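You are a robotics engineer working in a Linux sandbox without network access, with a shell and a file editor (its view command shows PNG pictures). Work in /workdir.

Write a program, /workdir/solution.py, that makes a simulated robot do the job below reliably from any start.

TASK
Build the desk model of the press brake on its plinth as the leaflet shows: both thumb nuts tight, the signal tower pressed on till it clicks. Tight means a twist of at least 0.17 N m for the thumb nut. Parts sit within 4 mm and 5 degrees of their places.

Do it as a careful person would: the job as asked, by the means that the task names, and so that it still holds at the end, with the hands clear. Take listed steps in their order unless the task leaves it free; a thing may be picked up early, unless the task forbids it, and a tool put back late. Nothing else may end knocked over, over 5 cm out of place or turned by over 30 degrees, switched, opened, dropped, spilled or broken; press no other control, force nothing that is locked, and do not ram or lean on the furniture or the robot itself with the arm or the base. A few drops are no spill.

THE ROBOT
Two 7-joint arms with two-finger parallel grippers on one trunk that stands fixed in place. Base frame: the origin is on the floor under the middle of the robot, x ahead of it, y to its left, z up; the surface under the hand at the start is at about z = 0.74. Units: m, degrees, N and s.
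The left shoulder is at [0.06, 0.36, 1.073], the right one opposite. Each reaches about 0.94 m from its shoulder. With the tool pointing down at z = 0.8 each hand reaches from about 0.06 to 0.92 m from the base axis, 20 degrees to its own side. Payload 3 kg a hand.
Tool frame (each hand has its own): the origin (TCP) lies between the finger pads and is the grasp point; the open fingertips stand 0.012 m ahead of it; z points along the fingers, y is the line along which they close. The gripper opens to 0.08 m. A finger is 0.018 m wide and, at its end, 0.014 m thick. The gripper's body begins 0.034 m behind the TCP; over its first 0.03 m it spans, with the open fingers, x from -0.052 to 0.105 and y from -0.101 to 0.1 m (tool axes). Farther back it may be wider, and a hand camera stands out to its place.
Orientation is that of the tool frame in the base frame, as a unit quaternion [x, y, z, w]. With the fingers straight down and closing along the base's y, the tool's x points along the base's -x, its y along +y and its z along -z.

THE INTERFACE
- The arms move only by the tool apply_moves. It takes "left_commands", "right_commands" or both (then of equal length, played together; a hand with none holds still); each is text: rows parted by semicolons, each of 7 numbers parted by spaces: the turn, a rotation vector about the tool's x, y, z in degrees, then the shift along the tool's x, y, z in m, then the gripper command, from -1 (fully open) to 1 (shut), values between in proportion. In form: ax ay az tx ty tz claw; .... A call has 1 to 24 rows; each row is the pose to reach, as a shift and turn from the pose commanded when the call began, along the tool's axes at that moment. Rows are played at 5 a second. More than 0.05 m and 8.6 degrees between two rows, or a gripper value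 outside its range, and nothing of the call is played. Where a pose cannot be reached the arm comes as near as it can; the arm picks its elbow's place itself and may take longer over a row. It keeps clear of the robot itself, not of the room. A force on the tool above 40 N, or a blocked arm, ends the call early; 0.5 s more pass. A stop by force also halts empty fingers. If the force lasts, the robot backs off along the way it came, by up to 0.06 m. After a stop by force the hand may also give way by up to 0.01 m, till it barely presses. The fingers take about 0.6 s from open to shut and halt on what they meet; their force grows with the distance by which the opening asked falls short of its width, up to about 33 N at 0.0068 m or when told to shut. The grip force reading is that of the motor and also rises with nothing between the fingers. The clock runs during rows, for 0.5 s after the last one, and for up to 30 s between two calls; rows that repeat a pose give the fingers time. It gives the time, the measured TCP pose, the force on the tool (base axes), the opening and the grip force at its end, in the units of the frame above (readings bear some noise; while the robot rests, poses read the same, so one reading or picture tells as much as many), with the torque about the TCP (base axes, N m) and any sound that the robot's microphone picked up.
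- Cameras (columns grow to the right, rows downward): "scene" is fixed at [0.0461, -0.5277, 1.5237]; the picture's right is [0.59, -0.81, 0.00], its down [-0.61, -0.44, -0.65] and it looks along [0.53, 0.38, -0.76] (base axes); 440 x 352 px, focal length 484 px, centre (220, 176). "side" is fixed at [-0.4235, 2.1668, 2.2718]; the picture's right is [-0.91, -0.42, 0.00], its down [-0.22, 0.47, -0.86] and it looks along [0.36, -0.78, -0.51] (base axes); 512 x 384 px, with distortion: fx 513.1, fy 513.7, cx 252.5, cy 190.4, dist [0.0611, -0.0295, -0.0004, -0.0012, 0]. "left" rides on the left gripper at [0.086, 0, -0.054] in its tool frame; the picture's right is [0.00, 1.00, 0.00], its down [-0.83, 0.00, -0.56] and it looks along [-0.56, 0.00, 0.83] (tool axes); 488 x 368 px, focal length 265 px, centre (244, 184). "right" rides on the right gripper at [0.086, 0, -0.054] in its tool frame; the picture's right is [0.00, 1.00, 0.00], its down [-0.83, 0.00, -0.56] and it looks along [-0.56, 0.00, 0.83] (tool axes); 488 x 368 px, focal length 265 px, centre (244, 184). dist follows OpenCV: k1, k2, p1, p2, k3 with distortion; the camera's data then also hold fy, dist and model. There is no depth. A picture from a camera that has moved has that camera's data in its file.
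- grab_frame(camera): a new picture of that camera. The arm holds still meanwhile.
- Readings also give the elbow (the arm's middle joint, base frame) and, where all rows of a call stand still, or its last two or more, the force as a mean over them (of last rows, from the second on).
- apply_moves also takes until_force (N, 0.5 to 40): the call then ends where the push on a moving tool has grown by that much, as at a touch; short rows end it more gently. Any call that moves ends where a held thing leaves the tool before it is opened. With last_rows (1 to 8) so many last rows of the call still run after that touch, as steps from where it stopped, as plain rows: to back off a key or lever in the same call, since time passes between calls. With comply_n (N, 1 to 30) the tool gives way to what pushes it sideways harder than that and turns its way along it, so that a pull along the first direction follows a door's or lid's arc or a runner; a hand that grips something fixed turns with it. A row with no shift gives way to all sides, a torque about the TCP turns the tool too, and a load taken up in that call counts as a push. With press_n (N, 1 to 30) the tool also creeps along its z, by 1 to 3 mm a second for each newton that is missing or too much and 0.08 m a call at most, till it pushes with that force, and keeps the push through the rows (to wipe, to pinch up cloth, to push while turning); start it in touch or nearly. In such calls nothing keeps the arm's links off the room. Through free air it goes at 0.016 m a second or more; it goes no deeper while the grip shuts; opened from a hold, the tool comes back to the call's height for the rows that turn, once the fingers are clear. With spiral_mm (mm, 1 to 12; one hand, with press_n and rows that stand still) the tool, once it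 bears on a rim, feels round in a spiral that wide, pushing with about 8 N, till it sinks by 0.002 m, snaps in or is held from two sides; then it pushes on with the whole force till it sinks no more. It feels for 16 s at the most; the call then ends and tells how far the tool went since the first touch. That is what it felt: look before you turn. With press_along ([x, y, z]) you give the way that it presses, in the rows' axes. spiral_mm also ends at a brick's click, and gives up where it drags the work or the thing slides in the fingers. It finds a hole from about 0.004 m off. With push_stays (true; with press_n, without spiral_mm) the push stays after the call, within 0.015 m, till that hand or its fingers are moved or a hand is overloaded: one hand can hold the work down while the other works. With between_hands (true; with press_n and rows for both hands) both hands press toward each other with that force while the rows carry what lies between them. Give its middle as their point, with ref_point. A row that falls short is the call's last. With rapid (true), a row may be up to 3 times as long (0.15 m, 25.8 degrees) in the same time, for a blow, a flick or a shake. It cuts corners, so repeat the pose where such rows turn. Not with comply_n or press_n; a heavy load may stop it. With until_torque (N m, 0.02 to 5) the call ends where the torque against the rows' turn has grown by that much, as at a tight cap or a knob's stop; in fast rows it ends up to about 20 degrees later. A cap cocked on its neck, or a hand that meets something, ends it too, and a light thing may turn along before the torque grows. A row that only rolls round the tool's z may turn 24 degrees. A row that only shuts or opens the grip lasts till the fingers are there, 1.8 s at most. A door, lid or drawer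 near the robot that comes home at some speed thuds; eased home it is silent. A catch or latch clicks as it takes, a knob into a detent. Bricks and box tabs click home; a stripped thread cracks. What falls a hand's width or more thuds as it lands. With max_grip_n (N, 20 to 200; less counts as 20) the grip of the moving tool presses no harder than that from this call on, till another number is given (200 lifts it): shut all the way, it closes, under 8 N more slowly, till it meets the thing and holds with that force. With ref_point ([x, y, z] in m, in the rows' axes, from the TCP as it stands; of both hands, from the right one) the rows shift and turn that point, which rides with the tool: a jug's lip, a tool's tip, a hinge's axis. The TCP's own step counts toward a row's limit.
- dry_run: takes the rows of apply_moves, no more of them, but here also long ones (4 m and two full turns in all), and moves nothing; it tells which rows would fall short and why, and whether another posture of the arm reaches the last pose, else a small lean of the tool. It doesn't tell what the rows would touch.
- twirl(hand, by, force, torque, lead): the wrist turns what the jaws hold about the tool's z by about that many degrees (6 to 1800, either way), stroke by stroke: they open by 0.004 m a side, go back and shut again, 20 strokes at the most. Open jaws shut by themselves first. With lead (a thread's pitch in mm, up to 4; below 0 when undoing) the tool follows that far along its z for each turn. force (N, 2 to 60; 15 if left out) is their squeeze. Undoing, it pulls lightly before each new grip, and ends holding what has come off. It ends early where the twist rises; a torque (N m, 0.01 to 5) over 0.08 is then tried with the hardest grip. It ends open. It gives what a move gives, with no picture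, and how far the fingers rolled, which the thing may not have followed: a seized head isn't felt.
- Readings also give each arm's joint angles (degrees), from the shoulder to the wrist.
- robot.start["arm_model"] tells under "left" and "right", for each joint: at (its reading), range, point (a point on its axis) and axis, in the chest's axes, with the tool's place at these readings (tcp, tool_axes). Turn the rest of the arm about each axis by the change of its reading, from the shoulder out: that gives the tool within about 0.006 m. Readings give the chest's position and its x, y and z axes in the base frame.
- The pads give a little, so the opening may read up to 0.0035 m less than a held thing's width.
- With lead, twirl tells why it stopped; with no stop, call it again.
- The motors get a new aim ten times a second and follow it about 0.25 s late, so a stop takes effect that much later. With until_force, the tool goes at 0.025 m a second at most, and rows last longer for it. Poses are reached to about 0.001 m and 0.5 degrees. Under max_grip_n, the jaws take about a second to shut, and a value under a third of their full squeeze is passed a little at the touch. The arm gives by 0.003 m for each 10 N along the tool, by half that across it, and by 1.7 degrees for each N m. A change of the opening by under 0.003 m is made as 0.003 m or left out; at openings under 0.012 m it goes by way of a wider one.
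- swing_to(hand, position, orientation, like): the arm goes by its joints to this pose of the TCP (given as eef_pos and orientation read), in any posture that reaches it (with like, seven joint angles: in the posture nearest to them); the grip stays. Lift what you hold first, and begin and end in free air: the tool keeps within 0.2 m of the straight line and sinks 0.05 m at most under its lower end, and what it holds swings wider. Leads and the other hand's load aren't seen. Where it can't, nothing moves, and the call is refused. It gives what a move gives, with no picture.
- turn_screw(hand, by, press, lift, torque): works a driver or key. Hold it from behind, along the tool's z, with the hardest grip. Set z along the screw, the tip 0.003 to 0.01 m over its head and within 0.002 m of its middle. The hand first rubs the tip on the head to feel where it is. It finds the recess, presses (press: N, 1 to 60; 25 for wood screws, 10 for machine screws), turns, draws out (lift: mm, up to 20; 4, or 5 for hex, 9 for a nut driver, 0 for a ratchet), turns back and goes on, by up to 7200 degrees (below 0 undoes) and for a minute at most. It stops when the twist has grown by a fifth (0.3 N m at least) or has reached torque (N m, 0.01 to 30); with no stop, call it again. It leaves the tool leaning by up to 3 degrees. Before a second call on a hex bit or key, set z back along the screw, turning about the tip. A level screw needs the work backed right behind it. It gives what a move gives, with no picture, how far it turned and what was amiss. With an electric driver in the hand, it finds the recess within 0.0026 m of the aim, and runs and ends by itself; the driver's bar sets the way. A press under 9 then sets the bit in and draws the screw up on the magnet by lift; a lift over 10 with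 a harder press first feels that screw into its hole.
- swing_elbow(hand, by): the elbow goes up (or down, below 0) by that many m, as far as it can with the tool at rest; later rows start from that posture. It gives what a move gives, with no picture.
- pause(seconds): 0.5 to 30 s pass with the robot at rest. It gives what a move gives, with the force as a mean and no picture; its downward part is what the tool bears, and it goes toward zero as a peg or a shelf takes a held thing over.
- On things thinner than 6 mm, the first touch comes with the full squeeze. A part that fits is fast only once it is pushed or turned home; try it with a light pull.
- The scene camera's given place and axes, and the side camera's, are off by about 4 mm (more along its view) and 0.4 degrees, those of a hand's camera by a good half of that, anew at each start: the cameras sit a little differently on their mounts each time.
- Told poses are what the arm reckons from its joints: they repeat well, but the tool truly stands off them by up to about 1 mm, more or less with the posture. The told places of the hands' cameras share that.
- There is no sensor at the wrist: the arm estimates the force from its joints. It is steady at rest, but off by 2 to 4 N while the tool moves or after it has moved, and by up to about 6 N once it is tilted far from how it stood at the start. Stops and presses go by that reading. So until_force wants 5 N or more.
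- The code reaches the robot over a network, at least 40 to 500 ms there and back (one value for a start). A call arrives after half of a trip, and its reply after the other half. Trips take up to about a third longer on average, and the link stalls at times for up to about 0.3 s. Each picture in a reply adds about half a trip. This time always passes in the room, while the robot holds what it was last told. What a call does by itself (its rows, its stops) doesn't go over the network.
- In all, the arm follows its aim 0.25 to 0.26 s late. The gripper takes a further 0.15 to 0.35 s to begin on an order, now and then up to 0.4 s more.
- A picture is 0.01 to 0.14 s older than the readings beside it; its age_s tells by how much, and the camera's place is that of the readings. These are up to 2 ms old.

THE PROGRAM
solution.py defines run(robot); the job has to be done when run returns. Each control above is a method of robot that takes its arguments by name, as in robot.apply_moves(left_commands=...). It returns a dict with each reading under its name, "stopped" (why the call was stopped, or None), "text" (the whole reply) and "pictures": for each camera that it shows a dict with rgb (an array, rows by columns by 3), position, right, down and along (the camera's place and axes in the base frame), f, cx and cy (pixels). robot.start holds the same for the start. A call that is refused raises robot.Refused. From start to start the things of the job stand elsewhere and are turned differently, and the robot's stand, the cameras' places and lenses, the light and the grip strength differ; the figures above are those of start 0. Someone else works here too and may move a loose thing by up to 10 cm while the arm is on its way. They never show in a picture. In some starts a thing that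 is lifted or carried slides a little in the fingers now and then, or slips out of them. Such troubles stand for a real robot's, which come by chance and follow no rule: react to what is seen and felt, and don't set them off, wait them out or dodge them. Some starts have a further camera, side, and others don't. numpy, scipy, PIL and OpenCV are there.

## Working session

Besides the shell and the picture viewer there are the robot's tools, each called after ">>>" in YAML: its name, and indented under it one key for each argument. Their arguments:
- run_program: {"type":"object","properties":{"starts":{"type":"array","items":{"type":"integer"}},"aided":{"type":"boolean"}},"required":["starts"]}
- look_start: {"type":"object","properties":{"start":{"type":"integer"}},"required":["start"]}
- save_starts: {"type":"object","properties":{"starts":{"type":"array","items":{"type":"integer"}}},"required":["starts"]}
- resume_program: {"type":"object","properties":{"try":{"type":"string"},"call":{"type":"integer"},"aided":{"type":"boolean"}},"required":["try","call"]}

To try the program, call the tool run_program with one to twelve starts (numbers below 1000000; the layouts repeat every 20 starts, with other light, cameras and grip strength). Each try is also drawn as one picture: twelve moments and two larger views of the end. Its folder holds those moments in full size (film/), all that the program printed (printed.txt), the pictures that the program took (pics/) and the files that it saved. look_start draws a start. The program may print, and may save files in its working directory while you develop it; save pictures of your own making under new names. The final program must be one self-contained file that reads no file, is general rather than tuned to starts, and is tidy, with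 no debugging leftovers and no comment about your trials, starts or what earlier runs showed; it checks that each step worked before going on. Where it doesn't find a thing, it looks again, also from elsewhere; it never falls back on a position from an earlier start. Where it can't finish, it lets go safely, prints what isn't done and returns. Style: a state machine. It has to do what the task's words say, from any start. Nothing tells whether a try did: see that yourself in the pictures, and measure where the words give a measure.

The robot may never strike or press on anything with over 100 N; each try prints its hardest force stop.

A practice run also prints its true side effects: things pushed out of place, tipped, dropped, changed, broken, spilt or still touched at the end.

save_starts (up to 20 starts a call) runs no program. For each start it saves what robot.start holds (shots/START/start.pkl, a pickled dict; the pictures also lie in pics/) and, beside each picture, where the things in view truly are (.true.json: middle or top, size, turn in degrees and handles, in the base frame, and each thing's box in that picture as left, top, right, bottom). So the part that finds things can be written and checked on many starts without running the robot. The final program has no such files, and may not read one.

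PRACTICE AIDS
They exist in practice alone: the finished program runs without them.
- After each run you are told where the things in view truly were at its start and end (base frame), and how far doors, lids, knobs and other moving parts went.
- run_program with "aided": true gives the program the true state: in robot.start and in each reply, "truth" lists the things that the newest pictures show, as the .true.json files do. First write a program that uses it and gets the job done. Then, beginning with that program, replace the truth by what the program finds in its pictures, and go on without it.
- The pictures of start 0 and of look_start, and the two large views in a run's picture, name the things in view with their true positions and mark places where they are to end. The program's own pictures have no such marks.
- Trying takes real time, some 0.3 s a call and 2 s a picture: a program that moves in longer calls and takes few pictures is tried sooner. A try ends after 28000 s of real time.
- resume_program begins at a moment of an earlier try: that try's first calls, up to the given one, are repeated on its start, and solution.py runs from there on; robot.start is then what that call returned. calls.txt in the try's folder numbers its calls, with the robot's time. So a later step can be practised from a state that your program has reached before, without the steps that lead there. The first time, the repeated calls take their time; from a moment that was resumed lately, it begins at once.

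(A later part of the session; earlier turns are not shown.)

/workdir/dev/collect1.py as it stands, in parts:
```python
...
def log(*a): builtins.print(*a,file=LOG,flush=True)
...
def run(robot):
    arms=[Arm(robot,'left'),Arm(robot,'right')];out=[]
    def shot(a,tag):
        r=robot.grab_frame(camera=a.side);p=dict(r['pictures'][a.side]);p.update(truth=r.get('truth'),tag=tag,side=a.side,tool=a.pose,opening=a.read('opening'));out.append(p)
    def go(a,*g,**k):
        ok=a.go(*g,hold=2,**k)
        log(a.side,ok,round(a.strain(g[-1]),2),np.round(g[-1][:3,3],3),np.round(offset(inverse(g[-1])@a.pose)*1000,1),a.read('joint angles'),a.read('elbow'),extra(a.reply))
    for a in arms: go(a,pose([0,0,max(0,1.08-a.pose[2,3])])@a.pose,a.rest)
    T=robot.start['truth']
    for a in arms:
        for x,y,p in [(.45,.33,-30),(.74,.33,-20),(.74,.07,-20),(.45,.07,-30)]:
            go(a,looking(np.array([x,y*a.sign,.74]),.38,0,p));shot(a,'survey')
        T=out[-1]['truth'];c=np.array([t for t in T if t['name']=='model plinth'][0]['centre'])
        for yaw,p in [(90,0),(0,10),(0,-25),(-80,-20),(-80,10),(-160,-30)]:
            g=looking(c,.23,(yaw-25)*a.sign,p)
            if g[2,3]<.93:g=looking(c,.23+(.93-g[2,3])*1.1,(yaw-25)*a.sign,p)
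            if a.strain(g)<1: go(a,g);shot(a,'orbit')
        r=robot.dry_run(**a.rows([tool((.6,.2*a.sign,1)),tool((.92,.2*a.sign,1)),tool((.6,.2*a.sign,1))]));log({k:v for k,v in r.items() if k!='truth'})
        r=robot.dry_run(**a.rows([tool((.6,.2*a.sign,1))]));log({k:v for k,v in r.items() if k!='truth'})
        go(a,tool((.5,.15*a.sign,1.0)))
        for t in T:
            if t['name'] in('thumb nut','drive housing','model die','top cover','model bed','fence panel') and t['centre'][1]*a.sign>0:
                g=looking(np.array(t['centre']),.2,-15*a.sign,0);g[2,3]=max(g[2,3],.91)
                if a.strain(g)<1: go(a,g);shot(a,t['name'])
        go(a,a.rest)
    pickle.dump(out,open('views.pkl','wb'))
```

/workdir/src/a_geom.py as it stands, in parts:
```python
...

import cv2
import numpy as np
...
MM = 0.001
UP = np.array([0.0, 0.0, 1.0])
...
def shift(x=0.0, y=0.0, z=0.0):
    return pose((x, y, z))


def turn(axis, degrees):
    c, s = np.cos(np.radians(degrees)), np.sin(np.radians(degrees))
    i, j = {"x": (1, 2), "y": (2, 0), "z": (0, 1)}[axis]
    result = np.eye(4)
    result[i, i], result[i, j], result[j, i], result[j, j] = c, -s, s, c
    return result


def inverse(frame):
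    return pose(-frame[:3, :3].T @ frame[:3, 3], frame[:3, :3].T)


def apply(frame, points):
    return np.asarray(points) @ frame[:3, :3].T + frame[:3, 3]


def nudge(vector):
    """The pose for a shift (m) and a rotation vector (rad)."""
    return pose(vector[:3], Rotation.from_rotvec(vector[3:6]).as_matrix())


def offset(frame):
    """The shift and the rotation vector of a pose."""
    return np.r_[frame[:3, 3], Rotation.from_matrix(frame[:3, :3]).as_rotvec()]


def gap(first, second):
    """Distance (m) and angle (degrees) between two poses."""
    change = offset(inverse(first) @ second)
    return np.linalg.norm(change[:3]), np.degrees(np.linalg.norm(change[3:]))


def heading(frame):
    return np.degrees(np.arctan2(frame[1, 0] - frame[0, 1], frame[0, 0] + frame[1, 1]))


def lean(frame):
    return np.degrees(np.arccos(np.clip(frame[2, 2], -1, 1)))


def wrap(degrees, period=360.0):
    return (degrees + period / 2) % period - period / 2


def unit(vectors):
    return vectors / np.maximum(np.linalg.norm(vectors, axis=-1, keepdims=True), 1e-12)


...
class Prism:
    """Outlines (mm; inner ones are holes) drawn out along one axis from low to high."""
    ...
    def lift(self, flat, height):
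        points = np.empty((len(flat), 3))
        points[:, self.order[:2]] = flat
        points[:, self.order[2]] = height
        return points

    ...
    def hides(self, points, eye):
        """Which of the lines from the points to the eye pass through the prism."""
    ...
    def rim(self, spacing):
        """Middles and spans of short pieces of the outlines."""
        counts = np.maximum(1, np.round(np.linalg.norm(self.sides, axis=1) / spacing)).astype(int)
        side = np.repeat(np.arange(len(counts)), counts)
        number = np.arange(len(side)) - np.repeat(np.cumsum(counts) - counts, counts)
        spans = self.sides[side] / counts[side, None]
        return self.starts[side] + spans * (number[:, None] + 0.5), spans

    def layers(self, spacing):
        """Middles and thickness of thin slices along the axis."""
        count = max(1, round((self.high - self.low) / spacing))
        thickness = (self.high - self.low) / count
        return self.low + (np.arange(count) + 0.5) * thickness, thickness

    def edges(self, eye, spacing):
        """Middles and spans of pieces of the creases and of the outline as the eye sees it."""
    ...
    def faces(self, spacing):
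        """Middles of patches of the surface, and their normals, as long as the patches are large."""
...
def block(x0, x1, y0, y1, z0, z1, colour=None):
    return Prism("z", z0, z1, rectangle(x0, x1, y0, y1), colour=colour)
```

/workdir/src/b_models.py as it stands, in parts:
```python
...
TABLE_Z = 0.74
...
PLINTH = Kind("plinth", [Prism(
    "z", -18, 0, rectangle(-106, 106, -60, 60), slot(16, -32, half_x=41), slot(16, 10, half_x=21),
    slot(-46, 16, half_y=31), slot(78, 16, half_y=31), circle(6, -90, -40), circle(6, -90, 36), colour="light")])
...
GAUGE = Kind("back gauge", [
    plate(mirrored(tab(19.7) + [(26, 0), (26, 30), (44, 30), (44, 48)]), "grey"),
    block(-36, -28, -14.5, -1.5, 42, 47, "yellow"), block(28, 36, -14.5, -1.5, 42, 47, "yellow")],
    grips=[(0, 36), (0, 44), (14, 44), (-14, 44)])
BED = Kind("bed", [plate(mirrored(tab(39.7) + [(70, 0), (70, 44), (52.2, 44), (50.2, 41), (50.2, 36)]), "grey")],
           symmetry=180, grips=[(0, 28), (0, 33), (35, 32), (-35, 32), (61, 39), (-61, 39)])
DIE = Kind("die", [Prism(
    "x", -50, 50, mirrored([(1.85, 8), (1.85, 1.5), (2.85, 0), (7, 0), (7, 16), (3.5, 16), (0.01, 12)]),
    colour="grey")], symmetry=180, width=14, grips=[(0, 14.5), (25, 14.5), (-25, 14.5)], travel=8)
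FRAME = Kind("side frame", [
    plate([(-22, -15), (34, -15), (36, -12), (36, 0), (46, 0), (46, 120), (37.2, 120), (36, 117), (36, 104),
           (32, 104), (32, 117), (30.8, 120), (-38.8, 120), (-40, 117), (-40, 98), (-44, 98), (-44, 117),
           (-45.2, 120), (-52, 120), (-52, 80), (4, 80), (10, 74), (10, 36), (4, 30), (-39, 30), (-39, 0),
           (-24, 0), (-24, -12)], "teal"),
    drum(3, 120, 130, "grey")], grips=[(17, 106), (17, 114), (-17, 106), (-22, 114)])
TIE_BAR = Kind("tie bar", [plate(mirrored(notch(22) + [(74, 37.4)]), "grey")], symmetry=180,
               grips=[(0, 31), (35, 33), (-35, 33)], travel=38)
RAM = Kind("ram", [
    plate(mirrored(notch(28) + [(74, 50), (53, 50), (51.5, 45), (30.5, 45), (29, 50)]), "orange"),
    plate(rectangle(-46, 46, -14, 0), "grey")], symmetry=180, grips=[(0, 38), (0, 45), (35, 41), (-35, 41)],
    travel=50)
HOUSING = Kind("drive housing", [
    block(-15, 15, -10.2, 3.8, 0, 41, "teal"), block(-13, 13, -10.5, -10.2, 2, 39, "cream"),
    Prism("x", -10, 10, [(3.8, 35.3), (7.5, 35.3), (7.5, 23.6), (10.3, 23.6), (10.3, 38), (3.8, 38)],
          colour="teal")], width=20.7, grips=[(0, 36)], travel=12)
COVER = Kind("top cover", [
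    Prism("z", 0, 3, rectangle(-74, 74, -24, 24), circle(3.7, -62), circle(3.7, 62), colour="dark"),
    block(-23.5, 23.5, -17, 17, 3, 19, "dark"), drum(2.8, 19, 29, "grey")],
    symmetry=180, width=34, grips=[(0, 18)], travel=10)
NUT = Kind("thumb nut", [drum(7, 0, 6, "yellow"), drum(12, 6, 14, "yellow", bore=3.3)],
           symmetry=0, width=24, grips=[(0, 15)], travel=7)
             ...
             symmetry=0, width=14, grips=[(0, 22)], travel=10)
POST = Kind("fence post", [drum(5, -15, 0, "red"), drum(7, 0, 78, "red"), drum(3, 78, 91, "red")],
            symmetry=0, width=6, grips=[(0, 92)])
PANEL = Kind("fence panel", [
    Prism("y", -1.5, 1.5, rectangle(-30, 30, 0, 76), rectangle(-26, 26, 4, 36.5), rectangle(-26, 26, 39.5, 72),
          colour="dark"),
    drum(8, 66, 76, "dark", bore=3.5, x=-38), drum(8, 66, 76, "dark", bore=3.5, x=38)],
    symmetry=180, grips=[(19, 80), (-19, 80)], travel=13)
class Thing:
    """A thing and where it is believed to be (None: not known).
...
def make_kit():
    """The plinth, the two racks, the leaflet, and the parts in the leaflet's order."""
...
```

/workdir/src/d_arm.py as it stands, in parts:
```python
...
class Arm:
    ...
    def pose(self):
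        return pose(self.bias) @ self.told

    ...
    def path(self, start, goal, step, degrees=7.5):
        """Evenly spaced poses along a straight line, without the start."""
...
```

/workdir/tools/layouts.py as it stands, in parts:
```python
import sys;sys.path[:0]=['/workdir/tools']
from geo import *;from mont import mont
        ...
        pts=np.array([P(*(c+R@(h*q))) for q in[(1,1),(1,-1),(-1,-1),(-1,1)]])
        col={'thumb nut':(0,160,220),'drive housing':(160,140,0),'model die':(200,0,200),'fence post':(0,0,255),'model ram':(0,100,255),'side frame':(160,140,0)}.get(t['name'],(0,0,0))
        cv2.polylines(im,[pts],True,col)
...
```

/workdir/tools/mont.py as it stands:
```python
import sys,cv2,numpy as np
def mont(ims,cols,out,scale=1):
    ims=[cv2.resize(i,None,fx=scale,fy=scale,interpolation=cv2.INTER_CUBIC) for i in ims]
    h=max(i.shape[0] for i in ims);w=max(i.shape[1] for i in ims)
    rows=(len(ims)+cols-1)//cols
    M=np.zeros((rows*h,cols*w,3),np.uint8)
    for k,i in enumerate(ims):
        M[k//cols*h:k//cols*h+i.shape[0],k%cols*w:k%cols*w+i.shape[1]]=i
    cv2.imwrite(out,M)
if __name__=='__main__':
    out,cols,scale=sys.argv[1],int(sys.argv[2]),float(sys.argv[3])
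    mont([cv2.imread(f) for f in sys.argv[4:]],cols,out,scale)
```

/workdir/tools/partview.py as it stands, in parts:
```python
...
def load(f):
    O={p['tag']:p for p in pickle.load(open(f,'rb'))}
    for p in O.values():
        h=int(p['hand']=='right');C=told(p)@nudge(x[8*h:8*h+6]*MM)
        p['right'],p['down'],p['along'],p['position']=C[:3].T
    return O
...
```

View /workdir/view/a.png

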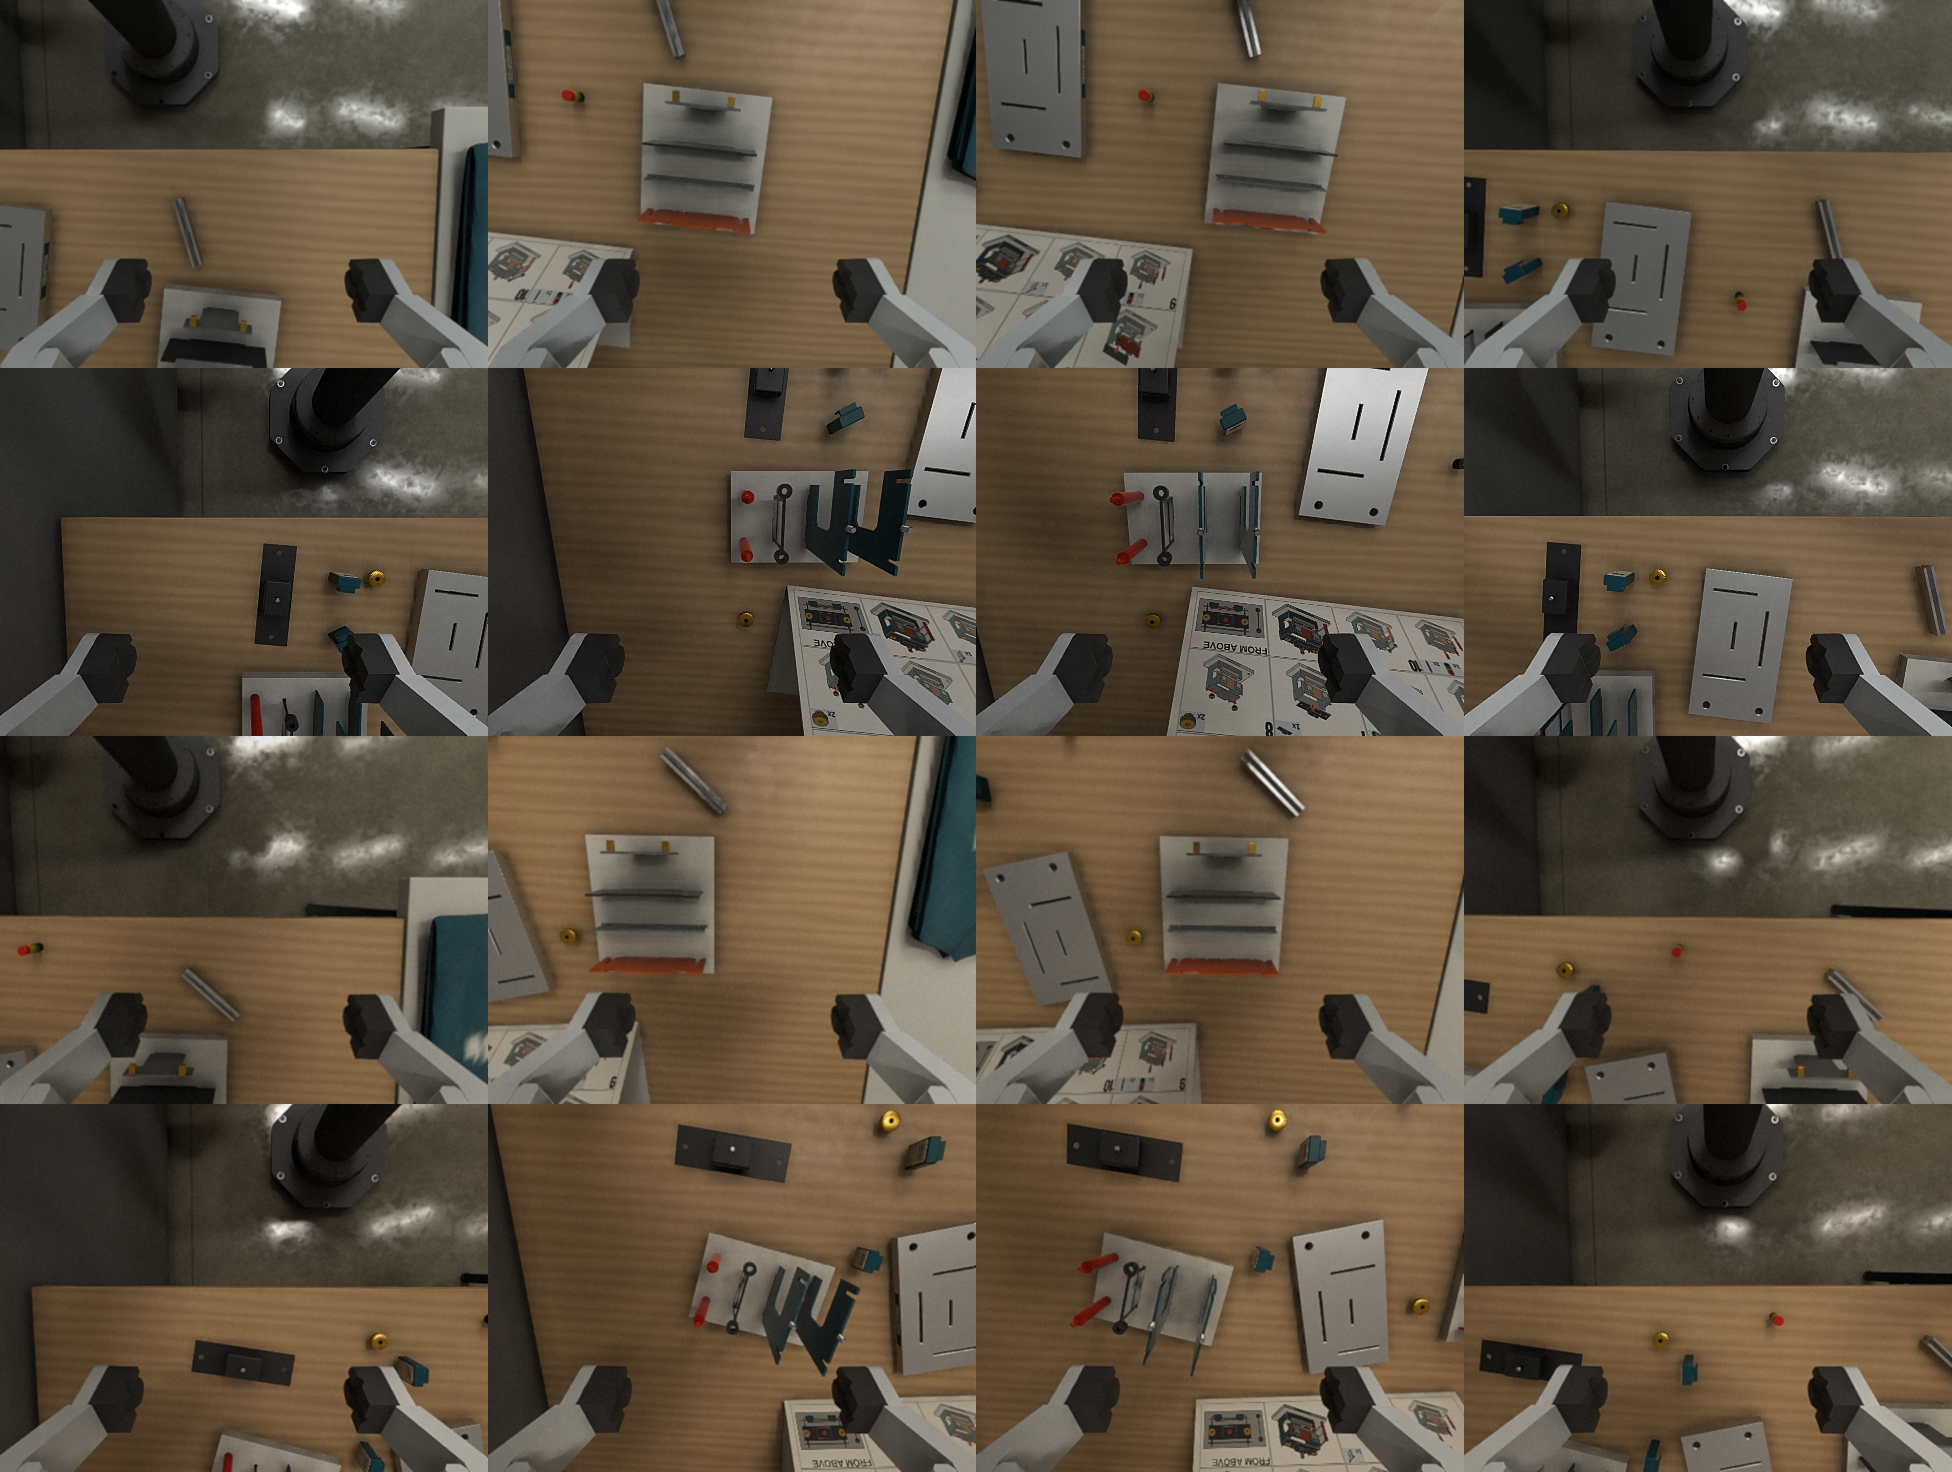

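```bash
cd /workdir && cat > src/c_vision.py <<'E'
# ---------------------------------------------------------------- seeing

def fingers(opening, margin=0.0):
    """The two fingers in the tool's frame."""
    outline = np.array([(0, 12), (14, 12), (14, -6), (26, -27), (26, -40), (10, -40), (10, -6), (0, -6)], float)
    outline += margin * np.array([(-1, 1), (1, 1), (1, 1), (1, 1), (1, -1), (-1, -1), (-1, -1), (-1, -1)])
    return [Prism("x", -10 - margin, 10 + margin, (outline + (opening / 2 / MM, 0)) * (side, 1)) for side in (1, -1)]


class View:
    """A picture from a hand's camera."""

    def __init__(self, picture, arm):
        self.arm, self.focal = arm, picture["f"]
        self.centre = np.array([picture["cx"], picture["cy"]]) - 0.5
        axes = np.array([picture["right"], picture["down"], picture["along"]]).T
        self.told = pose(picture["position"], Rotation.from_matrix(axes).as_matrix())
        self.tool = inverse(self.told) @ arm.told
        self.fingers = fingers(arm.read("opening"), margin=1.0)
        self.image = cv2.GaussianBlur(picture["rgb"].astype(np.float32), (0, 0), 0.6)

    @property
    def camera(self):
        return pose(self.arm.bias) @ self.told @ self.arm.mount

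    def project(self, points):
        local = apply(inverse(self.camera), points)
        return self.centre + self.focal * local[..., :2] / np.maximum(local[..., 2:], 0.01)

    def shows(self, points, things):
        """Which of the points are in the picture, hidden neither by the things nor by the fingers."""
        seen = (np.abs(self.project(points) - self.centre) < self.centre - 3).all(1)
        solids = [(thing.pose, thing.kind.prisms) for thing in things]
        for frame, prisms in solids + [(pose(self.arm.bias) @ self.told @ self.tool, self.fingers)]:
            local, eye = apply(inverse(frame), points), apply(inverse(frame), self.camera[:3, 3])
            for prism in prisms:
                seen[seen] = ~prism.hides(local[seen], eye)
        return seen
E
cat > tools/data.py <<'E'
import sys,pickle,types,glob
sys.path[:0]=['/workdir/tools']
from mont import mont
_src=''.join(open(f).read()+'\n\n' for f in sorted(glob.glob('/workdir/src/*.py')))
open('/tmp/all_src.py','w').write(_src)
exec(compile(_src,'/tmp/all_src.py','exec'))
np.set_printoptions(precision=2,suppress=True,linewidth=170)
class FakeArm:
    def __init__(s,side): s.side=side;s.bias=np.zeros(3);s.mount=np.eye(4)
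    def read(s,n): return s.opening
def views_of(f):
    arms={k:FakeArm(k) for k in('left','right')};V=[]
    for p in pickle.load(open(f,'rb')):
        a=arms[p['side']];a.told=p['tool'];a.opening=p['opening'];v=View(p,a);v.tag=p['tag'];v.truth=p['truth'];v.rgb=p['rgb'];V.append(v)
    return V,arms
NAMES={'model plinth':PLINTH,'model bed':BED,'model die':DIE,'model back gauge':GAUGE,'side frame':FRAME,'tie bar':TIE_BAR,'model ram':RAM,'drive housing':HOUSING,'top cover':COVER,'fence post':POST,'fence panel':PANEL,'thumb nut':NUT}
def true_things(T):
    out=[]
    for t in T:
        k=NAMES[t['name']];th=Thing(k);th.pose=pose(t['centre'])@turn('z',t['yaw']+90*(k in(FRAME,PANEL)))@pose(-k.middle);out.append(th)
    return out
def draw(v,things,world=None,scale=3,crop=True,col=(0,255,0),pad=25):
    world=world or things
    im=(255*np.clip(v.rgb/np.percentile(v.rgb,99.5),0,1)**.7).astype(np.uint8)
    im=np.ascontiguousarray(cv2.resize(im,None,fx=scale,fy=scale,interpolation=cv2.INTER_CUBIC)[...,::-1]);U=[]
    for t in things:
        eye=apply(inverse(t.pose),v.camera[:3,3]);d=np.linalg.norm(eye-t.kind.middle)
        P=apply(t.pose,np.vstack([p.edges(eye,d/v.focal*2.5)[0] for p in t.kind.prisms]));P=P[v.shows(P,world)]
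        uv=(v.project(P)+.5)*scale-.5;U.append(uv)
        for u,w in np.round(uv).astype(int): im[w,u]=col;im[w-1,u]=col
    U=np.vstack(U)
    if crop and len(U):
        a=np.maximum(U.min(0)-pad,0).astype(int);b=(U.max(0)+pad).astype(int);im=im[a[1]:b[1],a[0]:b[0]]
    return im
E
cat > /tmp/t.py <<'E'
import sys;sys.path[:0]=['/workdir/tools']
from data import *
S={}
for f in sorted(glob.glob('runs/009*/views.pkl')):
    V,arms=views_of(f);W=[]
    for v in V:
        L=np.log(cv2.GaussianBlur(v.image,(0,0),.8)+3);C=np.dstack([L[...,0]-L[...,1],L[...,1]-L[...,2],L[...,1]])
        m=(C[...,0]>.15)&(C[...,0]<.55)&(C[...,1]>.2)&(C[...,1]<.7);w=np.median(C[m],0);W.append(np.r_[w,np.median(C[315:330,60:75].reshape(-1,3),0)])
        S.setdefault('wood',[]).append((C[m]-w)[::200])
        T=true_things(v.truth)
        for t in T:
            for p in t.kind.prisms:
                P,N=p.faces(.006);P=apply(t.pose,P);N=N@t.pose[:3,:3].T
                ok=np.abs((unit(N)*unit(P-v.camera[:3,3])).sum(1))>.4;P=P[ok];P=P[v.shows(P,[u for u in T if np.linalg.norm(u.middle-t.middle)<.12])]
                uv=np.round(v.project(P)).astype(int);S.setdefault(t.kind.name+' '+p.colour,[]).append(C[uv[:,1],uv[:,0]]-w)
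    W=np.array(W)
    for s in('left','right'):
        k=[v.arm.side==s for v in V];print(f[9:16],s,W[k].mean(0),W[k].std(0))
for k,x in S.items():
    x=np.vstack(x);print('%-22s'%k,len(x),*np.percentile(x,[5,25,50,75,95],axis=0).T)
E
python /tmp/t.py
```

```text
start20 left [0.28 0.35 4.65 0.08 0.06 4.85] [0.   0.01 0.06 0.02 0.02 0.19]
start20 right [0.29 0.34 4.51 0.09 0.06 4.81] [0.01 0.01 0.07 0.02 0.01 0.21]
start21 left [ 0.2   0.3   4.54 -0.01  0.01  4.57] [0.   0.01 0.06 0.02 0.02 0.19]
start21 right [0.29 0.36 4.39 0.1  0.08 4.43] [0.01 0.02 0.13 0.02 0.02 0.22]
start22 left [ 0.2   0.33  4.5  -0.01  0.04  4.69] [0.   0.01 0.06 0.02 0.02 0.22]
start22 right [0.21 0.32 4.41 0.01 0.03 4.44] [0.   0.01 0.13 0.01 0.01 0.19]
start23 left [0.24 0.38 4.53 0.03 0.09 4.51] [0.   0.01 0.07 0.02 0.02 0.19]
start23 right [0.26 0.39 4.47 0.05 0.1  4.57] [0.   0.   0.05 0.01 0.01 0.17]
start24 left [ 0.18  0.23  4.57 -0.03 -0.06  4.78] [0.   0.   0.07 0.02 0.02 0.2 ]
start24 right [ 0.19  0.25  4.38 -0.02 -0.05  4.5 ] [0.   0.01 0.11 0.02 0.02 0.25]
start26 left [0.22 0.33 4.6  0.01 0.04 4.6 ] [0.   0.01 0.04 0.02 0.02 0.19]
start26 right [0.2  0.3  4.57 0.01 0.03 4.68] [0.   0.01 0.1  0.02 0.03 0.24]
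start28 left [ 0.18  0.27  4.53 -0.03 -0.02  4.71] [0.   0.   0.06 0.02 0.02 0.19]
start28 right [0.22 0.29 4.46 0.02 0.   4.47] [0.01 0.01 0.11 0.02 0.01 0.22]
wood                   83101 [-0.03 -0.01 -0.    0.01  0.02] [-0.07 -0.02 -0.    0.02  0.04] [-0.38 -0.12 -0.    0.1   0.23]
plinth light           89907 [-0.22 -0.2  -0.19 -0.19 -0.1 ] [-0.31 -0.3  -0.29 -0.28 -0.17] [-0.41  0.    0.12  0.27  0.74]
bed grey               5476 [-0.22 -0.2  -0.19 -0.17 -0.12] [-0.33 -0.3  -0.28 -0.26 -0.2 ] [-1.59 -1.26 -1.05 -0.75  0.05]
die grey               6437 [-0.21 -0.19 -0.16 -0.02  0.03] [-0.31 -0.29 -0.26 -0.03  0.07] [-0.77 -0.52 -0.3  -0.04  0.48]
back gauge grey        2409 [-0.21 -0.2  -0.19 -0.18 -0.11] [-0.31 -0.29 -0.28 -0.26 -0.16] [-0.94 -0.66 -0.47 -0.24  0.18]
back gauge yellow      247 [-0.17 -0.04  0.04  0.07  0.12] [-0.26 -0.01  0.4   0.69  0.91] [-0.73 -0.42 -0.29 -0.11  0.3 ]
side frame teal        14486 [-1.15 -0.96 -0.68 -0.29 -0.19] [-0.46 -0.42 -0.37 -0.29 -0.25] [-1.47 -1.16 -0.93 -0.46  0.16]
side frame grey        575 [-1.09 -0.43 -0.22 -0.19 -0.15] [-0.44 -0.34 -0.31 -0.29 -0.24] [-1.34 -0.76 -0.31  0.04  0.47]
tie bar grey           4606 [-0.23 -0.22 -0.2  -0.18 -0.15] [-0.33 -0.31 -0.29 -0.27 -0.24] [-1.   -0.75 -0.47 -0.19  0.21]
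ram orange             6644 [0.08 0.46 0.64 0.74 0.78] [-0.18  0.13  0.43  0.88  1.21] [-1.31 -1.05 -0.84 -0.62 -0.24]
ram grey               768 [-0.17 -0.16 -0.15 -0.12 -0.1 ] [-0.28 -0.27 -0.26 -0.25 -0.24] [-0.38 -0.26 -0.02  0.16  0.27]
drive housing teal     5034 [-1.2  -0.97 -0.55 -0.13 -0.02] [-0.46 -0.43 -0.3  -0.12 -0.01] [-1.48 -0.98 -0.66 -0.47 -0.14]
drive housing cream    2882 [-0.48 -0.15 -0.11 -0.05 -0.01] [-0.28 -0.16 -0.11 -0.04  0.01] [-1.03 -0.63 -0.41 -0.17  0.05]
top cover dark         8322 [-0.23 -0.2  -0.18 -0.12 -0.02] [-0.37 -0.34 -0.31 -0.24 -0.04] [-1.74 -1.28 -1.09 -0.87 -0.37]
top cover grey         311 [-0.23 -0.2  -0.19 -0.16 -0.12] [-0.36 -0.33 -0.31 -0.29 -0.22] [-1.63 -1.3  -1.13 -0.91 -0.07]
fence post red         6609 [-0.37  0.01  0.92  1.37  1.61] [-0.36 -0.25  0.01  0.27  0.57] [-1.93 -1.62 -1.21 -0.5   0.19]
fence panel dark       3213 [-0.28 -0.2  -0.18 -0.13  0.01] [-0.35 -0.3  -0.27 -0.25 -0.06] [-1.71 -1.12 -0.63 -0.14  0.23]
thumb nut yellow       3668 [-0.07  0.06  0.09  0.15  0.3 ] [0.02 0.47 0.73 0.89 1.21] [-1.34 -0.73 -0.41 -0.2   0.46]
```

```bash
cd /workdir && sed -i 's/"orange"/"red"/' src/b_models.py && cat > src/c_vision.py <<'E'
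# ---------------------------------------------------------------- seeing

def fingers(opening, margin=0.0):
    """The two fingers in the tool's frame."""
    outline = np.array([(0, 12), (14, 12), (14, -6), (26, -27), (26, -40), (10, -40), (10, -6), (0, -6)], float)
    outline += margin * np.array([(-1, 1), (1, 1), (1, 1), (1, 1), (1, -1), (-1, -1), (-1, -1), (-1, -1)])
    return [Prism("x", -10 - margin, 10 + margin, (outline + (opening / 2 / MM, 0)) * (side, 1)) for side in (1, -1)]


def colour_masks(image):
    """Sorts the pixels by colour, with the table's wood as the standard for cast and brightness."""
    logs = np.log(cv2.GaussianBlur(image, (0, 0), 0.8) + 3)
    shades = np.dstack([logs[..., 0] - logs[..., 1], logs[..., 1] - logs[..., 2], logs[..., 1]])
    brown = (np.abs(shades[..., 0] - 0.25) < 0.15) & (np.abs(shades[..., 1] - 0.33) < 0.17)
    standard = np.median(shades[brown], 0) if brown.any() else (0.2, 0.3, 4.5)
    red, yellow, light = np.moveaxis(shades - standard, 2, 0)
    grey = (np.abs(red + 0.22) < 0.1) & (np.abs(yellow + 0.31) < 0.12)
    return {"wood": (np.abs(red) < 0.07) & (np.abs(yellow) < 0.12),
            "grey": grey, "light": grey & (light > -0.6), "dark": grey & (light < -0.4),
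            "teal": (red < -0.36) & (yellow < -0.2), "green": (red < -0.3) & (yellow > -0.2),
            "red": red > 0.38, "yellow": (yellow > 0.25) & (np.abs(red) < 0.38),
            "cream": (np.abs(red + 0.17) < 0.1) & (np.abs(yellow + 0.15) < 0.1)}


class View:
    """A picture from a hand's camera."""

    def __init__(self, picture, arm):
        self.arm, self.focal = arm, picture["f"]
        self.centre = np.array([picture["cx"], picture["cy"]]) - 0.5
        axes = np.array([picture["right"], picture["down"], picture["along"]]).T
        self.told_camera = pose(picture["position"], Rotation.from_matrix(axes).as_matrix())
        self.told_tool = arm.told
        self.fingers = fingers(arm.read("opening"), margin=1.0)
        self.image = cv2.GaussianBlur(picture["rgb"].astype(np.float32), (0, 0), 0.6)
        self.colours = colour_masks(self.image)

    @property
    def camera(self):
        return pose(self.arm.bias) @ self.told_camera @ self.arm.mount

    def project(self, points):
        local = apply(inverse(self.camera), points)
        return self.centre + self.focal * local[..., :2] / np.maximum(local[..., 2:], 0.01)

    def shows(self, points, world):
        """Which of the points are in the picture, hidden neither by a thing nor by the fingers."""
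        seen = (np.abs(self.project(points) - self.centre) < self.centre - 3).all(1)
        for frame, prisms in self.solids(world):
            local, eye = apply(inverse(frame), points), apply(inverse(frame), self.camera[:3, 3])
            for prism in prisms:
                seen[seen] = ~prism.hides(local[seen], eye)
        return seen

    def solids(self, world):
        hand = pose(self.arm.bias) @ self.told_tool, self.fingers
        return [hand] + [(thing.pose, thing.kind.prisms) for thing in world if thing.pose is not None]

    def uncovered(self, world):
        """The pixels that show neither a known thing nor a finger."""
        mask = np.ones(self.image.shape[:2], np.uint8)
        for frame, prisms in self.solids(world):
            for prism in prisms:
                corners = self.project(apply(frame, prism.corners)).round().astype(np.int32)
                cv2.fillConvexPoly(mask, cv2.convexHull(corners), 0)
        return cv2.erode(mask, np.ones((5, 5), np.uint8)) > 0


class Outline:
    """The edges of some things that one view should show, and the edges that it does show near them."""

    def __init__(self, things, view, world):
        points, spans = [], []
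        for thing in things:
            eye = apply(inverse(thing.pose), view.camera[:3, 3])
            for prism in thing.kind.prisms:
                middles, pieces = prism.edges(eye, 5 * np.linalg.norm(eye - thing.kind.middle) / view.focal)
                points.append(apply(thing.pose, middles))
                spans.append(pieces @ thing.pose[:3, :3].T)
        points, spans = np.vstack(points), np.vstack(spans)
        seen = view.shows(points, world)
        self.view, self.points, self.pixels = view, points[seen], view.project(points[seen])
        self.along = (view.project(self.points + 0.1 * spans[seen]) - self.pixels) * 10
        self.across = unit(self.along)[:, ::-1] * (1, -1)
        self.weights = np.minimum(np.linalg.norm(self.along, axis=1) / 5, 2.5)

    def slopes(self, pivot):
        """By how many pixels each edge moves for a shift or turn of the things along the pivot's axes."""
        moved = [apply(pivot @ nudge(step) @ inverse(pivot), self.points) for step in np.eye(6) * 1e-5]
        return ((self.view.project(np.array(moved)) - self.pixels) * self.across).sum(2).T / 1e-5

    def crossings(self, reach):
        """Distances (px) and strengths (0 to 1) of the picture's edges on a line across each piece."""
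        steps = np.arange(-reach - 1, reach + 1.1, 0.5)
        line = self.pixels[:, None] + steps[:, None] * self.across[:, None]
        profile = sum(cv2.remap(self.view.image, (line + part * self.along[:, None]).astype(np.float32), None,
                                cv2.INTER_CUBIC, borderMode=cv2.BORDER_REPLICATE) for part in (-0.3, 0, 0.3)) / 3
        slope = np.linalg.norm(profile[:, 2:] - profile[:, :-2], axis=2)
        before, here, after = slope[:, :-2], slope[:, 1:-1], slope[:, 2:]
        peak = (here > before) & (here >= after)
        contrast = peak * (here / (profile[:, 2:-2].mean(2) + 40)) ** 2
        between = 0.25 * (after - before) / np.where(peak, 2 * here - before - after + 1e-6, np.inf)
        return steps[2:-2] + between, contrast / (contrast + 0.05 ** 2)

    def nearest(self, reach):
        """For each piece, the distance and strength of the likeliest edge in the picture."""
        distances, strengths = self.crossings(np.ceil(reach))
        strengths = strengths * np.exp(-2 * (distances / reach) ** 2)
        best = np.arange(len(strengths)), strengths.argmax(1)
        return distances[best], strengths[best]

    def scores(self, moves):
        """How much of the outline lies on the picture's edges after each of the moves (px, pieces by trials)."""
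        reach = int(np.clip(np.abs(moves).max() + 1, 2, 60))
        strengths = self.crossings(reach)[1]
        ramp = np.exp(np.arange(strengths.shape[1]) / max(1.6, 0.5 * moves.std()))
        spread = np.maximum(np.maximum.accumulate(strengths * ramp, 1) / ramp,
                            (np.maximum.accumulate(strengths[:, ::-1] * ramp, 1) / ramp)[:, ::-1])
        columns = np.clip(2 * (moves + reach) + 0.5, 0, 4 * reach).astype(int)
        return self.weights @ np.take_along_axis(spread, columns, 1)


def outlines(things, views, world):
    return [outline for outline in (Outline(things, view, world) for view in views) if len(outline.points)]


def slack(x=0.0, y=0.0, z=0.0, roll=0.0, pitch=0.0, yaw=0.0):
    """How far a thing may be from where it is believed to be, in mm and degrees along its own axes."""
    return np.r_[x * MM, y * MM, z * MM, np.radians([roll, pitch, yaw])]


def least_change(slopes, distances, weights, spread, so_far):
    """One least-squares step toward the picture's edges, drawn back to where the unknowns began."""
    scaled = slopes * spread
    normal = scaled.T @ (scaled * weights[:, None]) + np.eye(len(spread))
    return spread * np.linalg.solve(normal, scaled.T @ (weights * distances) - so_far / np.maximum(spread, 1e-9))


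def align(things, views, world, bounds):
    """Moves the things as one body, within the bounds, till their edges lie on those in the pictures."""
    origin = things[0].pose

    def move(step):
        change = things[0].pose @ nudge(step) @ inverse(things[0].pose)
        for thing in things:
            thing.pose = change @ thing.pose

    trials = np.vstack([np.zeros(6), np.random.default_rng(0).uniform(-1, 1, (1500, 6))])
    for scale in (1.0, 0.35, 0.12):
        seen = outlines(things, views, world)
        if not seen:
            return
        steps = trials * bounds * scale
        scores = sum(line.scores(line.slopes(things[0].pose) @ steps.T) for line in seen)
        strayed = (((offset(inverse(origin) @ things[0].pose) + steps) / np.maximum(bounds, 1e-3)) ** 2).sum(1)
        move(steps[np.argmax(scores * (1 - 0.01 * strayed))])
    for reach in (2.0, 1.5, 1.5):
        seen = outlines(things, views, world)
        if not seen:
            return
        distances, strengths = np.hstack([line.nearest(reach) for line in seen])
        move(least_change(np.vstack([line.slopes(things[0].pose) for line in seen]), distances,
                          strengths * np.concatenate([line.weights for line in seen]),
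                          bounds / 2, offset(inverse(origin) @ things[0].pose)))


def edge_match(things, views, world):
    """The share of the things' edges that the pictures bear out."""
    seen = outlines(things, views, world)
    return sum(line.weights @ line.nearest(2.0)[1] for line in seen) / (sum(line.weights.sum() for line in seen) + 1)


def colour_match(things, views, world):
    """The share of the things' surface that has the right colour in the pictures."""
    right, total = 0.0, 5.0
    for view, thing in itertools.product(views, things):
        for prism in thing.kind.prisms:
            points, normals = prism.faces(max(2 * MM, thing.kind.size / 40))
            points, normals = apply(thing.pose, points), normals @ thing.pose[:3, :3].T
            seen = view.shows(points, world)
            rays = points[seen] - view.camera[:3, 3]
            areas = np.abs((rays * normals[seen]).sum(1)) / np.linalg.norm(rays, axis=1) ** 3 * view.focal ** 2
            columns, rows = view.project(points[seen]).round().astype(int).T
            right += areas @ view.colours[prism.colour][rows, columns]
            total += areas.sum()
    return right / total


class Chart:
    """What a set of views shows of the table, apart from the things that are known, as a map from above."""

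    CELL, CORNER, SHAPE = 0.003, np.array([0.2, -0.81]), (300, 540)

    def __init__(self, views, world):
        self.views = [(view, view.uncovered(world)) for view in views]
        self.layers = {}

    def layer(self, colour, height):
        """For each cell, the share of the views that show the colour at that height above it."""
        level = round(height / 0.006)
        if (colour, level) not in self.layers:
            votes = np.zeros((*self.SHAPE, 2), np.float32)
            for view, uncovered in self.views:
                plane = (inverse(view.camera) @ shift(*self.CORNER, TABLE_Z + level * 0.006))[:3, [1, 0, 3]]
                lens = np.array([[view.focal, 0, view.centre[0]], [0, view.focal, view.centre[1]], [0, 0, 1]])
                votes += cv2.warpPerspective(np.dstack([view.colours[colour] & uncovered, uncovered]).astype(np.float32),
                                             lens @ plane * (self.CELL, self.CELL, 1), self.SHAPE[::-1],
                                             flags=cv2.INTER_LINEAR | cv2.WARP_INVERSE_MAP)
            self.layers[colour, level] = votes[..., 0] / (votes[..., 1] + 0.2)
        return self.layers[colour, level]

    def presence(self, points, colours):
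        """For each cell taken as the origin, the share of the points that are seen in their colours."""
        return sum(np.roll(self.layer(colour, point[2]), -np.round(point[:2] / self.CELL).astype(int), (0, 1))
                   for point, colour in zip(points, colours)) / len(points)

    def guesses(self, things, count):
        """The likeliest shifts and turns on the table for a group of things that stands at the origin."""
        points, colours, areas = [], [], []
        for thing in things:
            for prism in thing.kind.prisms:
                middles, normals = prism.faces(max(2 * MM, thing.kind.size / 40))
                points += list(apply(thing.pose, middles) - TABLE_Z * UP)
                colours += [prism.colour] * len(middles)
                areas += list(np.linalg.norm(normals, axis=1))
        points, colours = np.array(points), np.array(colours)
        some = np.random.default_rng(0).choice(len(points), 70, p=np.divide(areas, sum(areas)))
        low, high = points.min(0) / MM - 9, points.max(0) / MM + 9
        border = block(low[0], high[0], low[1], high[1], 0, 1)
        around = border.lift(border.rim((high - low)[:2].sum() * MM / 14)[0], 0)
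        yaws = np.arange(0, things[0].kind.symmetry or 1, 8) if lean(things[0].pose) < 1 else np.arange(0, 360, 8)
        scores = np.array([self.presence(apply(turn("z", yaw), points[some]), colours[some])
                           * (0.2 + self.presence(apply(turn("z", yaw), around), ["wood"] * len(around)))
                           for yaw in yaws])
        best, cells = scores.max(0), np.indices(self.SHAPE)
        for _ in range(count):
            i, j = np.unravel_index(best.argmax(), self.SHAPE)
            if best[i, j] < 0.15:
                return
            yield shift(*self.CORNER + self.CELL * np.array([i, j])) @ turn("z", yaws[scores[:, i, j].argmax()]), best[i, j]
            best[np.hypot(cells[0] - i, cells[1] - j) * self.CELL < 0.025] = 0
E
sed -i 's/^import cv2$/import itertools\n\nimport cv2/' src/a_geom.py
cat > /tmp/t.py <<'E'
import sys,time;sys.path[:0]=['/workdir/tools']
from data import *
for f in sorted(glob.glob('runs/009*/views.pkl'))[:int(sys.argv[1])]:
    V,arms=views_of(f);S=[v for v in V if v.tag=='survey'];T=true_things(S[0].truth)
    plinth,racks,leaf,parts=make_kit();world=[plinth,*racks,leaf,*parts];print(f)
    for t in [plinth,*racks,leaf]+[p for p in parts if not p.rack]:
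        t0=time.time();ch=Chart(S,world);grp=[t]+[p for p in parts if p.rack is t]
        def put(P):
            t.pose=P
            for p in grp[1:]:p.pose=P@p.berth
        rest=shift(z=TABLE_Z-t.kind.corners[:,2].min());put(rest);R=[]
        for g,sc in list(ch.guesses(grp,3)):
          for a in ((0,180) if t.kind.symmetry==360 else (0,)) if t.kind is not HOUSING else range(0,360,45):
            put(g@turn('z',a)@rest);align(grp,S,world,slack(10,10,0,yaw=25 if t.kind is HOUSING else 8));R.append((edge_match(grp,S,world),colour_match(grp,S,world),sc,t.pose,g@turn('z',a)@rest))
        R.sort(key=lambda r:-r[0]*r[1]);put(R[0][3])
        u=min([u for u in T if u.kind is t.kind],key=lambda u:gap(u.pose,t.pose)[0],default=t)
        print('%-15s'%t.kind.name,(t.pose-u.pose)[:2,3]*1e3,round(wrap(heading(t.pose)-heading(u.pose),t.kind.symmetry or .01),1),'guess',np.array(gap(R[0][3],R[0][4]))*[1e3,1],*[np.array(r[:3]) for r in R[:4]],'%.1fs'%(time.time()-t0))
    mont([draw(v,world,scale=1,crop=False) for v in S],4,'view/a.png')
E
python /tmp/t.py 2
```

```text
runs/009_start20/views.pkl
plinth          [ 1.68 -1.49] -0.2 guess [4.15 0.17] [0.62 0.94 0.9 ] [0.35 0.94 0.9 ] [0.33 0.84 0.69] [0.33 0.85 0.69] 1.1s
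rack of plates  [0. 0.] 0.0 guess [6.07 0.26] [0.59 0.81 0.64] [0.36 0.72 0.64] [0.3  0.63 0.59] [0.25 0.55 0.59] 1.9s
rack of frames  [0. 0.] 0.0 guess [2.44 1.09] [0.7  0.77 0.43] [0.38 0.55 0.38] [0.41 0.5  0.38] [0.37 0.44 0.43] 3.8s
leaflet         [0. 0.] 0.0 guess [12.85  3.44] [0.65 0.87 0.43] [0.38 0.8  0.43] [0.28 0.73 0.43] [0.31 0.65 0.45] 1.2s
die             [-1.62 -2.13] 0.1 guess [6.28 3.1 ] [0.7  0.57 0.62] [0.34 0.67 0.58] [0.27 0.82 0.54] 0.5s
drive housing   [ 0.75 -1.91] 0.6 guess [4.95 9.44] [0.67 0.73 0.55] [0.63 0.63 0.48] [0.49 0.67 0.55] [0.58 0.54 0.55] 3.5s
drive housing   [-1.51 -0.89] -6.2 guess [1.1  3.21] [0.63 0.63 0.48] [0.46 0.62 0.48] [0.46 0.61 0.48] [0.43 0.59 0.25] 3.2s
top cover       [-0.68 -1.88] 0.1 guess [3.44 0.9 ] [0.85 0.77 0.74] [0.4  0.55 0.56] [0.36 0.55 0.61] 0.7s
thumb nut       [-1.42 -1.19] 0.0 guess [0.61 0.02] [0.81 0.92 0.88] [0.71 0.91 0.9 ] [0.43 0.15 0.33] 0.5s
thumb nut       [-1.57 -1.74] 0.0 guess [0.86 0.02] [0.71 0.91 0.9 ] [0.43 0.15 0.33] 0.3s
signal tower    [0. 0.] 0.0 guess [0.74 0.1 ] [0.66 0.58 0.23] 0.3s
runs/009_start21/views.pkl
plinth          [ 1.57 -1.53] 0.0 guess [3.61 1.97] [0.78 0.92 0.8 ] [0.51 0.86 0.65] [0.47 0.91 0.8 ] [0.46 0.83 0.64] 1.0s
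rack of plates  [0. 0.] 0.0 guess [8.98 1.7 ] [0.63 0.8  0.62] [0.47 0.71 0.57] [0.41 0.73 0.62] [0.33 0.71 0.63] 2.2s
rack of frames  [0. 0.] 0.0 guess [3.44 3.55] [0.74 0.85 0.52] [0.45 0.67 0.37] [0.46 0.46 0.52] [0.34 0.55 0.38] 3.3s
leaflet         [0. 0.] 0.0 guess [9.9  1.87] [0.65 0.87 0.5 ] [0.56 0.85 0.51] [0.55 0.83 0.51] [0.48 0.83 0.51] 1.4s
die             [ 2.16 -1.09] -0.4 guess [1.59 4.42] [0.77 0.8  0.75] [0.6  0.79 0.62] [0.66 0.67 0.6 ] 0.6s
drive housing   [ 1.14 -3.  ] 5.0 guess [ 4.05 22.01] [0.74 0.62 0.48] [0.74 0.61 0.48] [0.76 0.46 0.39] [0.75 0.46 0.39] 3.6s
drive housing   [ 1.5  -2.82] -0.2 guess [ 1.43 32.25] [0.76 0.46 0.39] [0.75 0.46 0.39] [0.69 0.41 0.39] [0.56 0.44 0.39] 3.7s
top cover       [1.7  0.14] -0.0 guess [7.9  0.97] [0.89 0.73 0.68] [0.62 0.68 0.59] [0.47 0.52 0.51] 0.6s
thumb nut       [ 2.41 -0.35] 0.0 guess [0.68 0.09] [0.72 0.94 0.91] [0.66 0.85 0.89] [0.44 0.14 0.26] 0.4s
thumb nut       [ 2.73 -2.  ] -0.0 guess [2.91 0.09] [0.66 0.85 0.89] [0.44 0.14 0.26] 0.3s
signal tower    [0. 0.] 0.0 guess [0.66 0.05] [0.78 0.45 0.19] 0.3s
```

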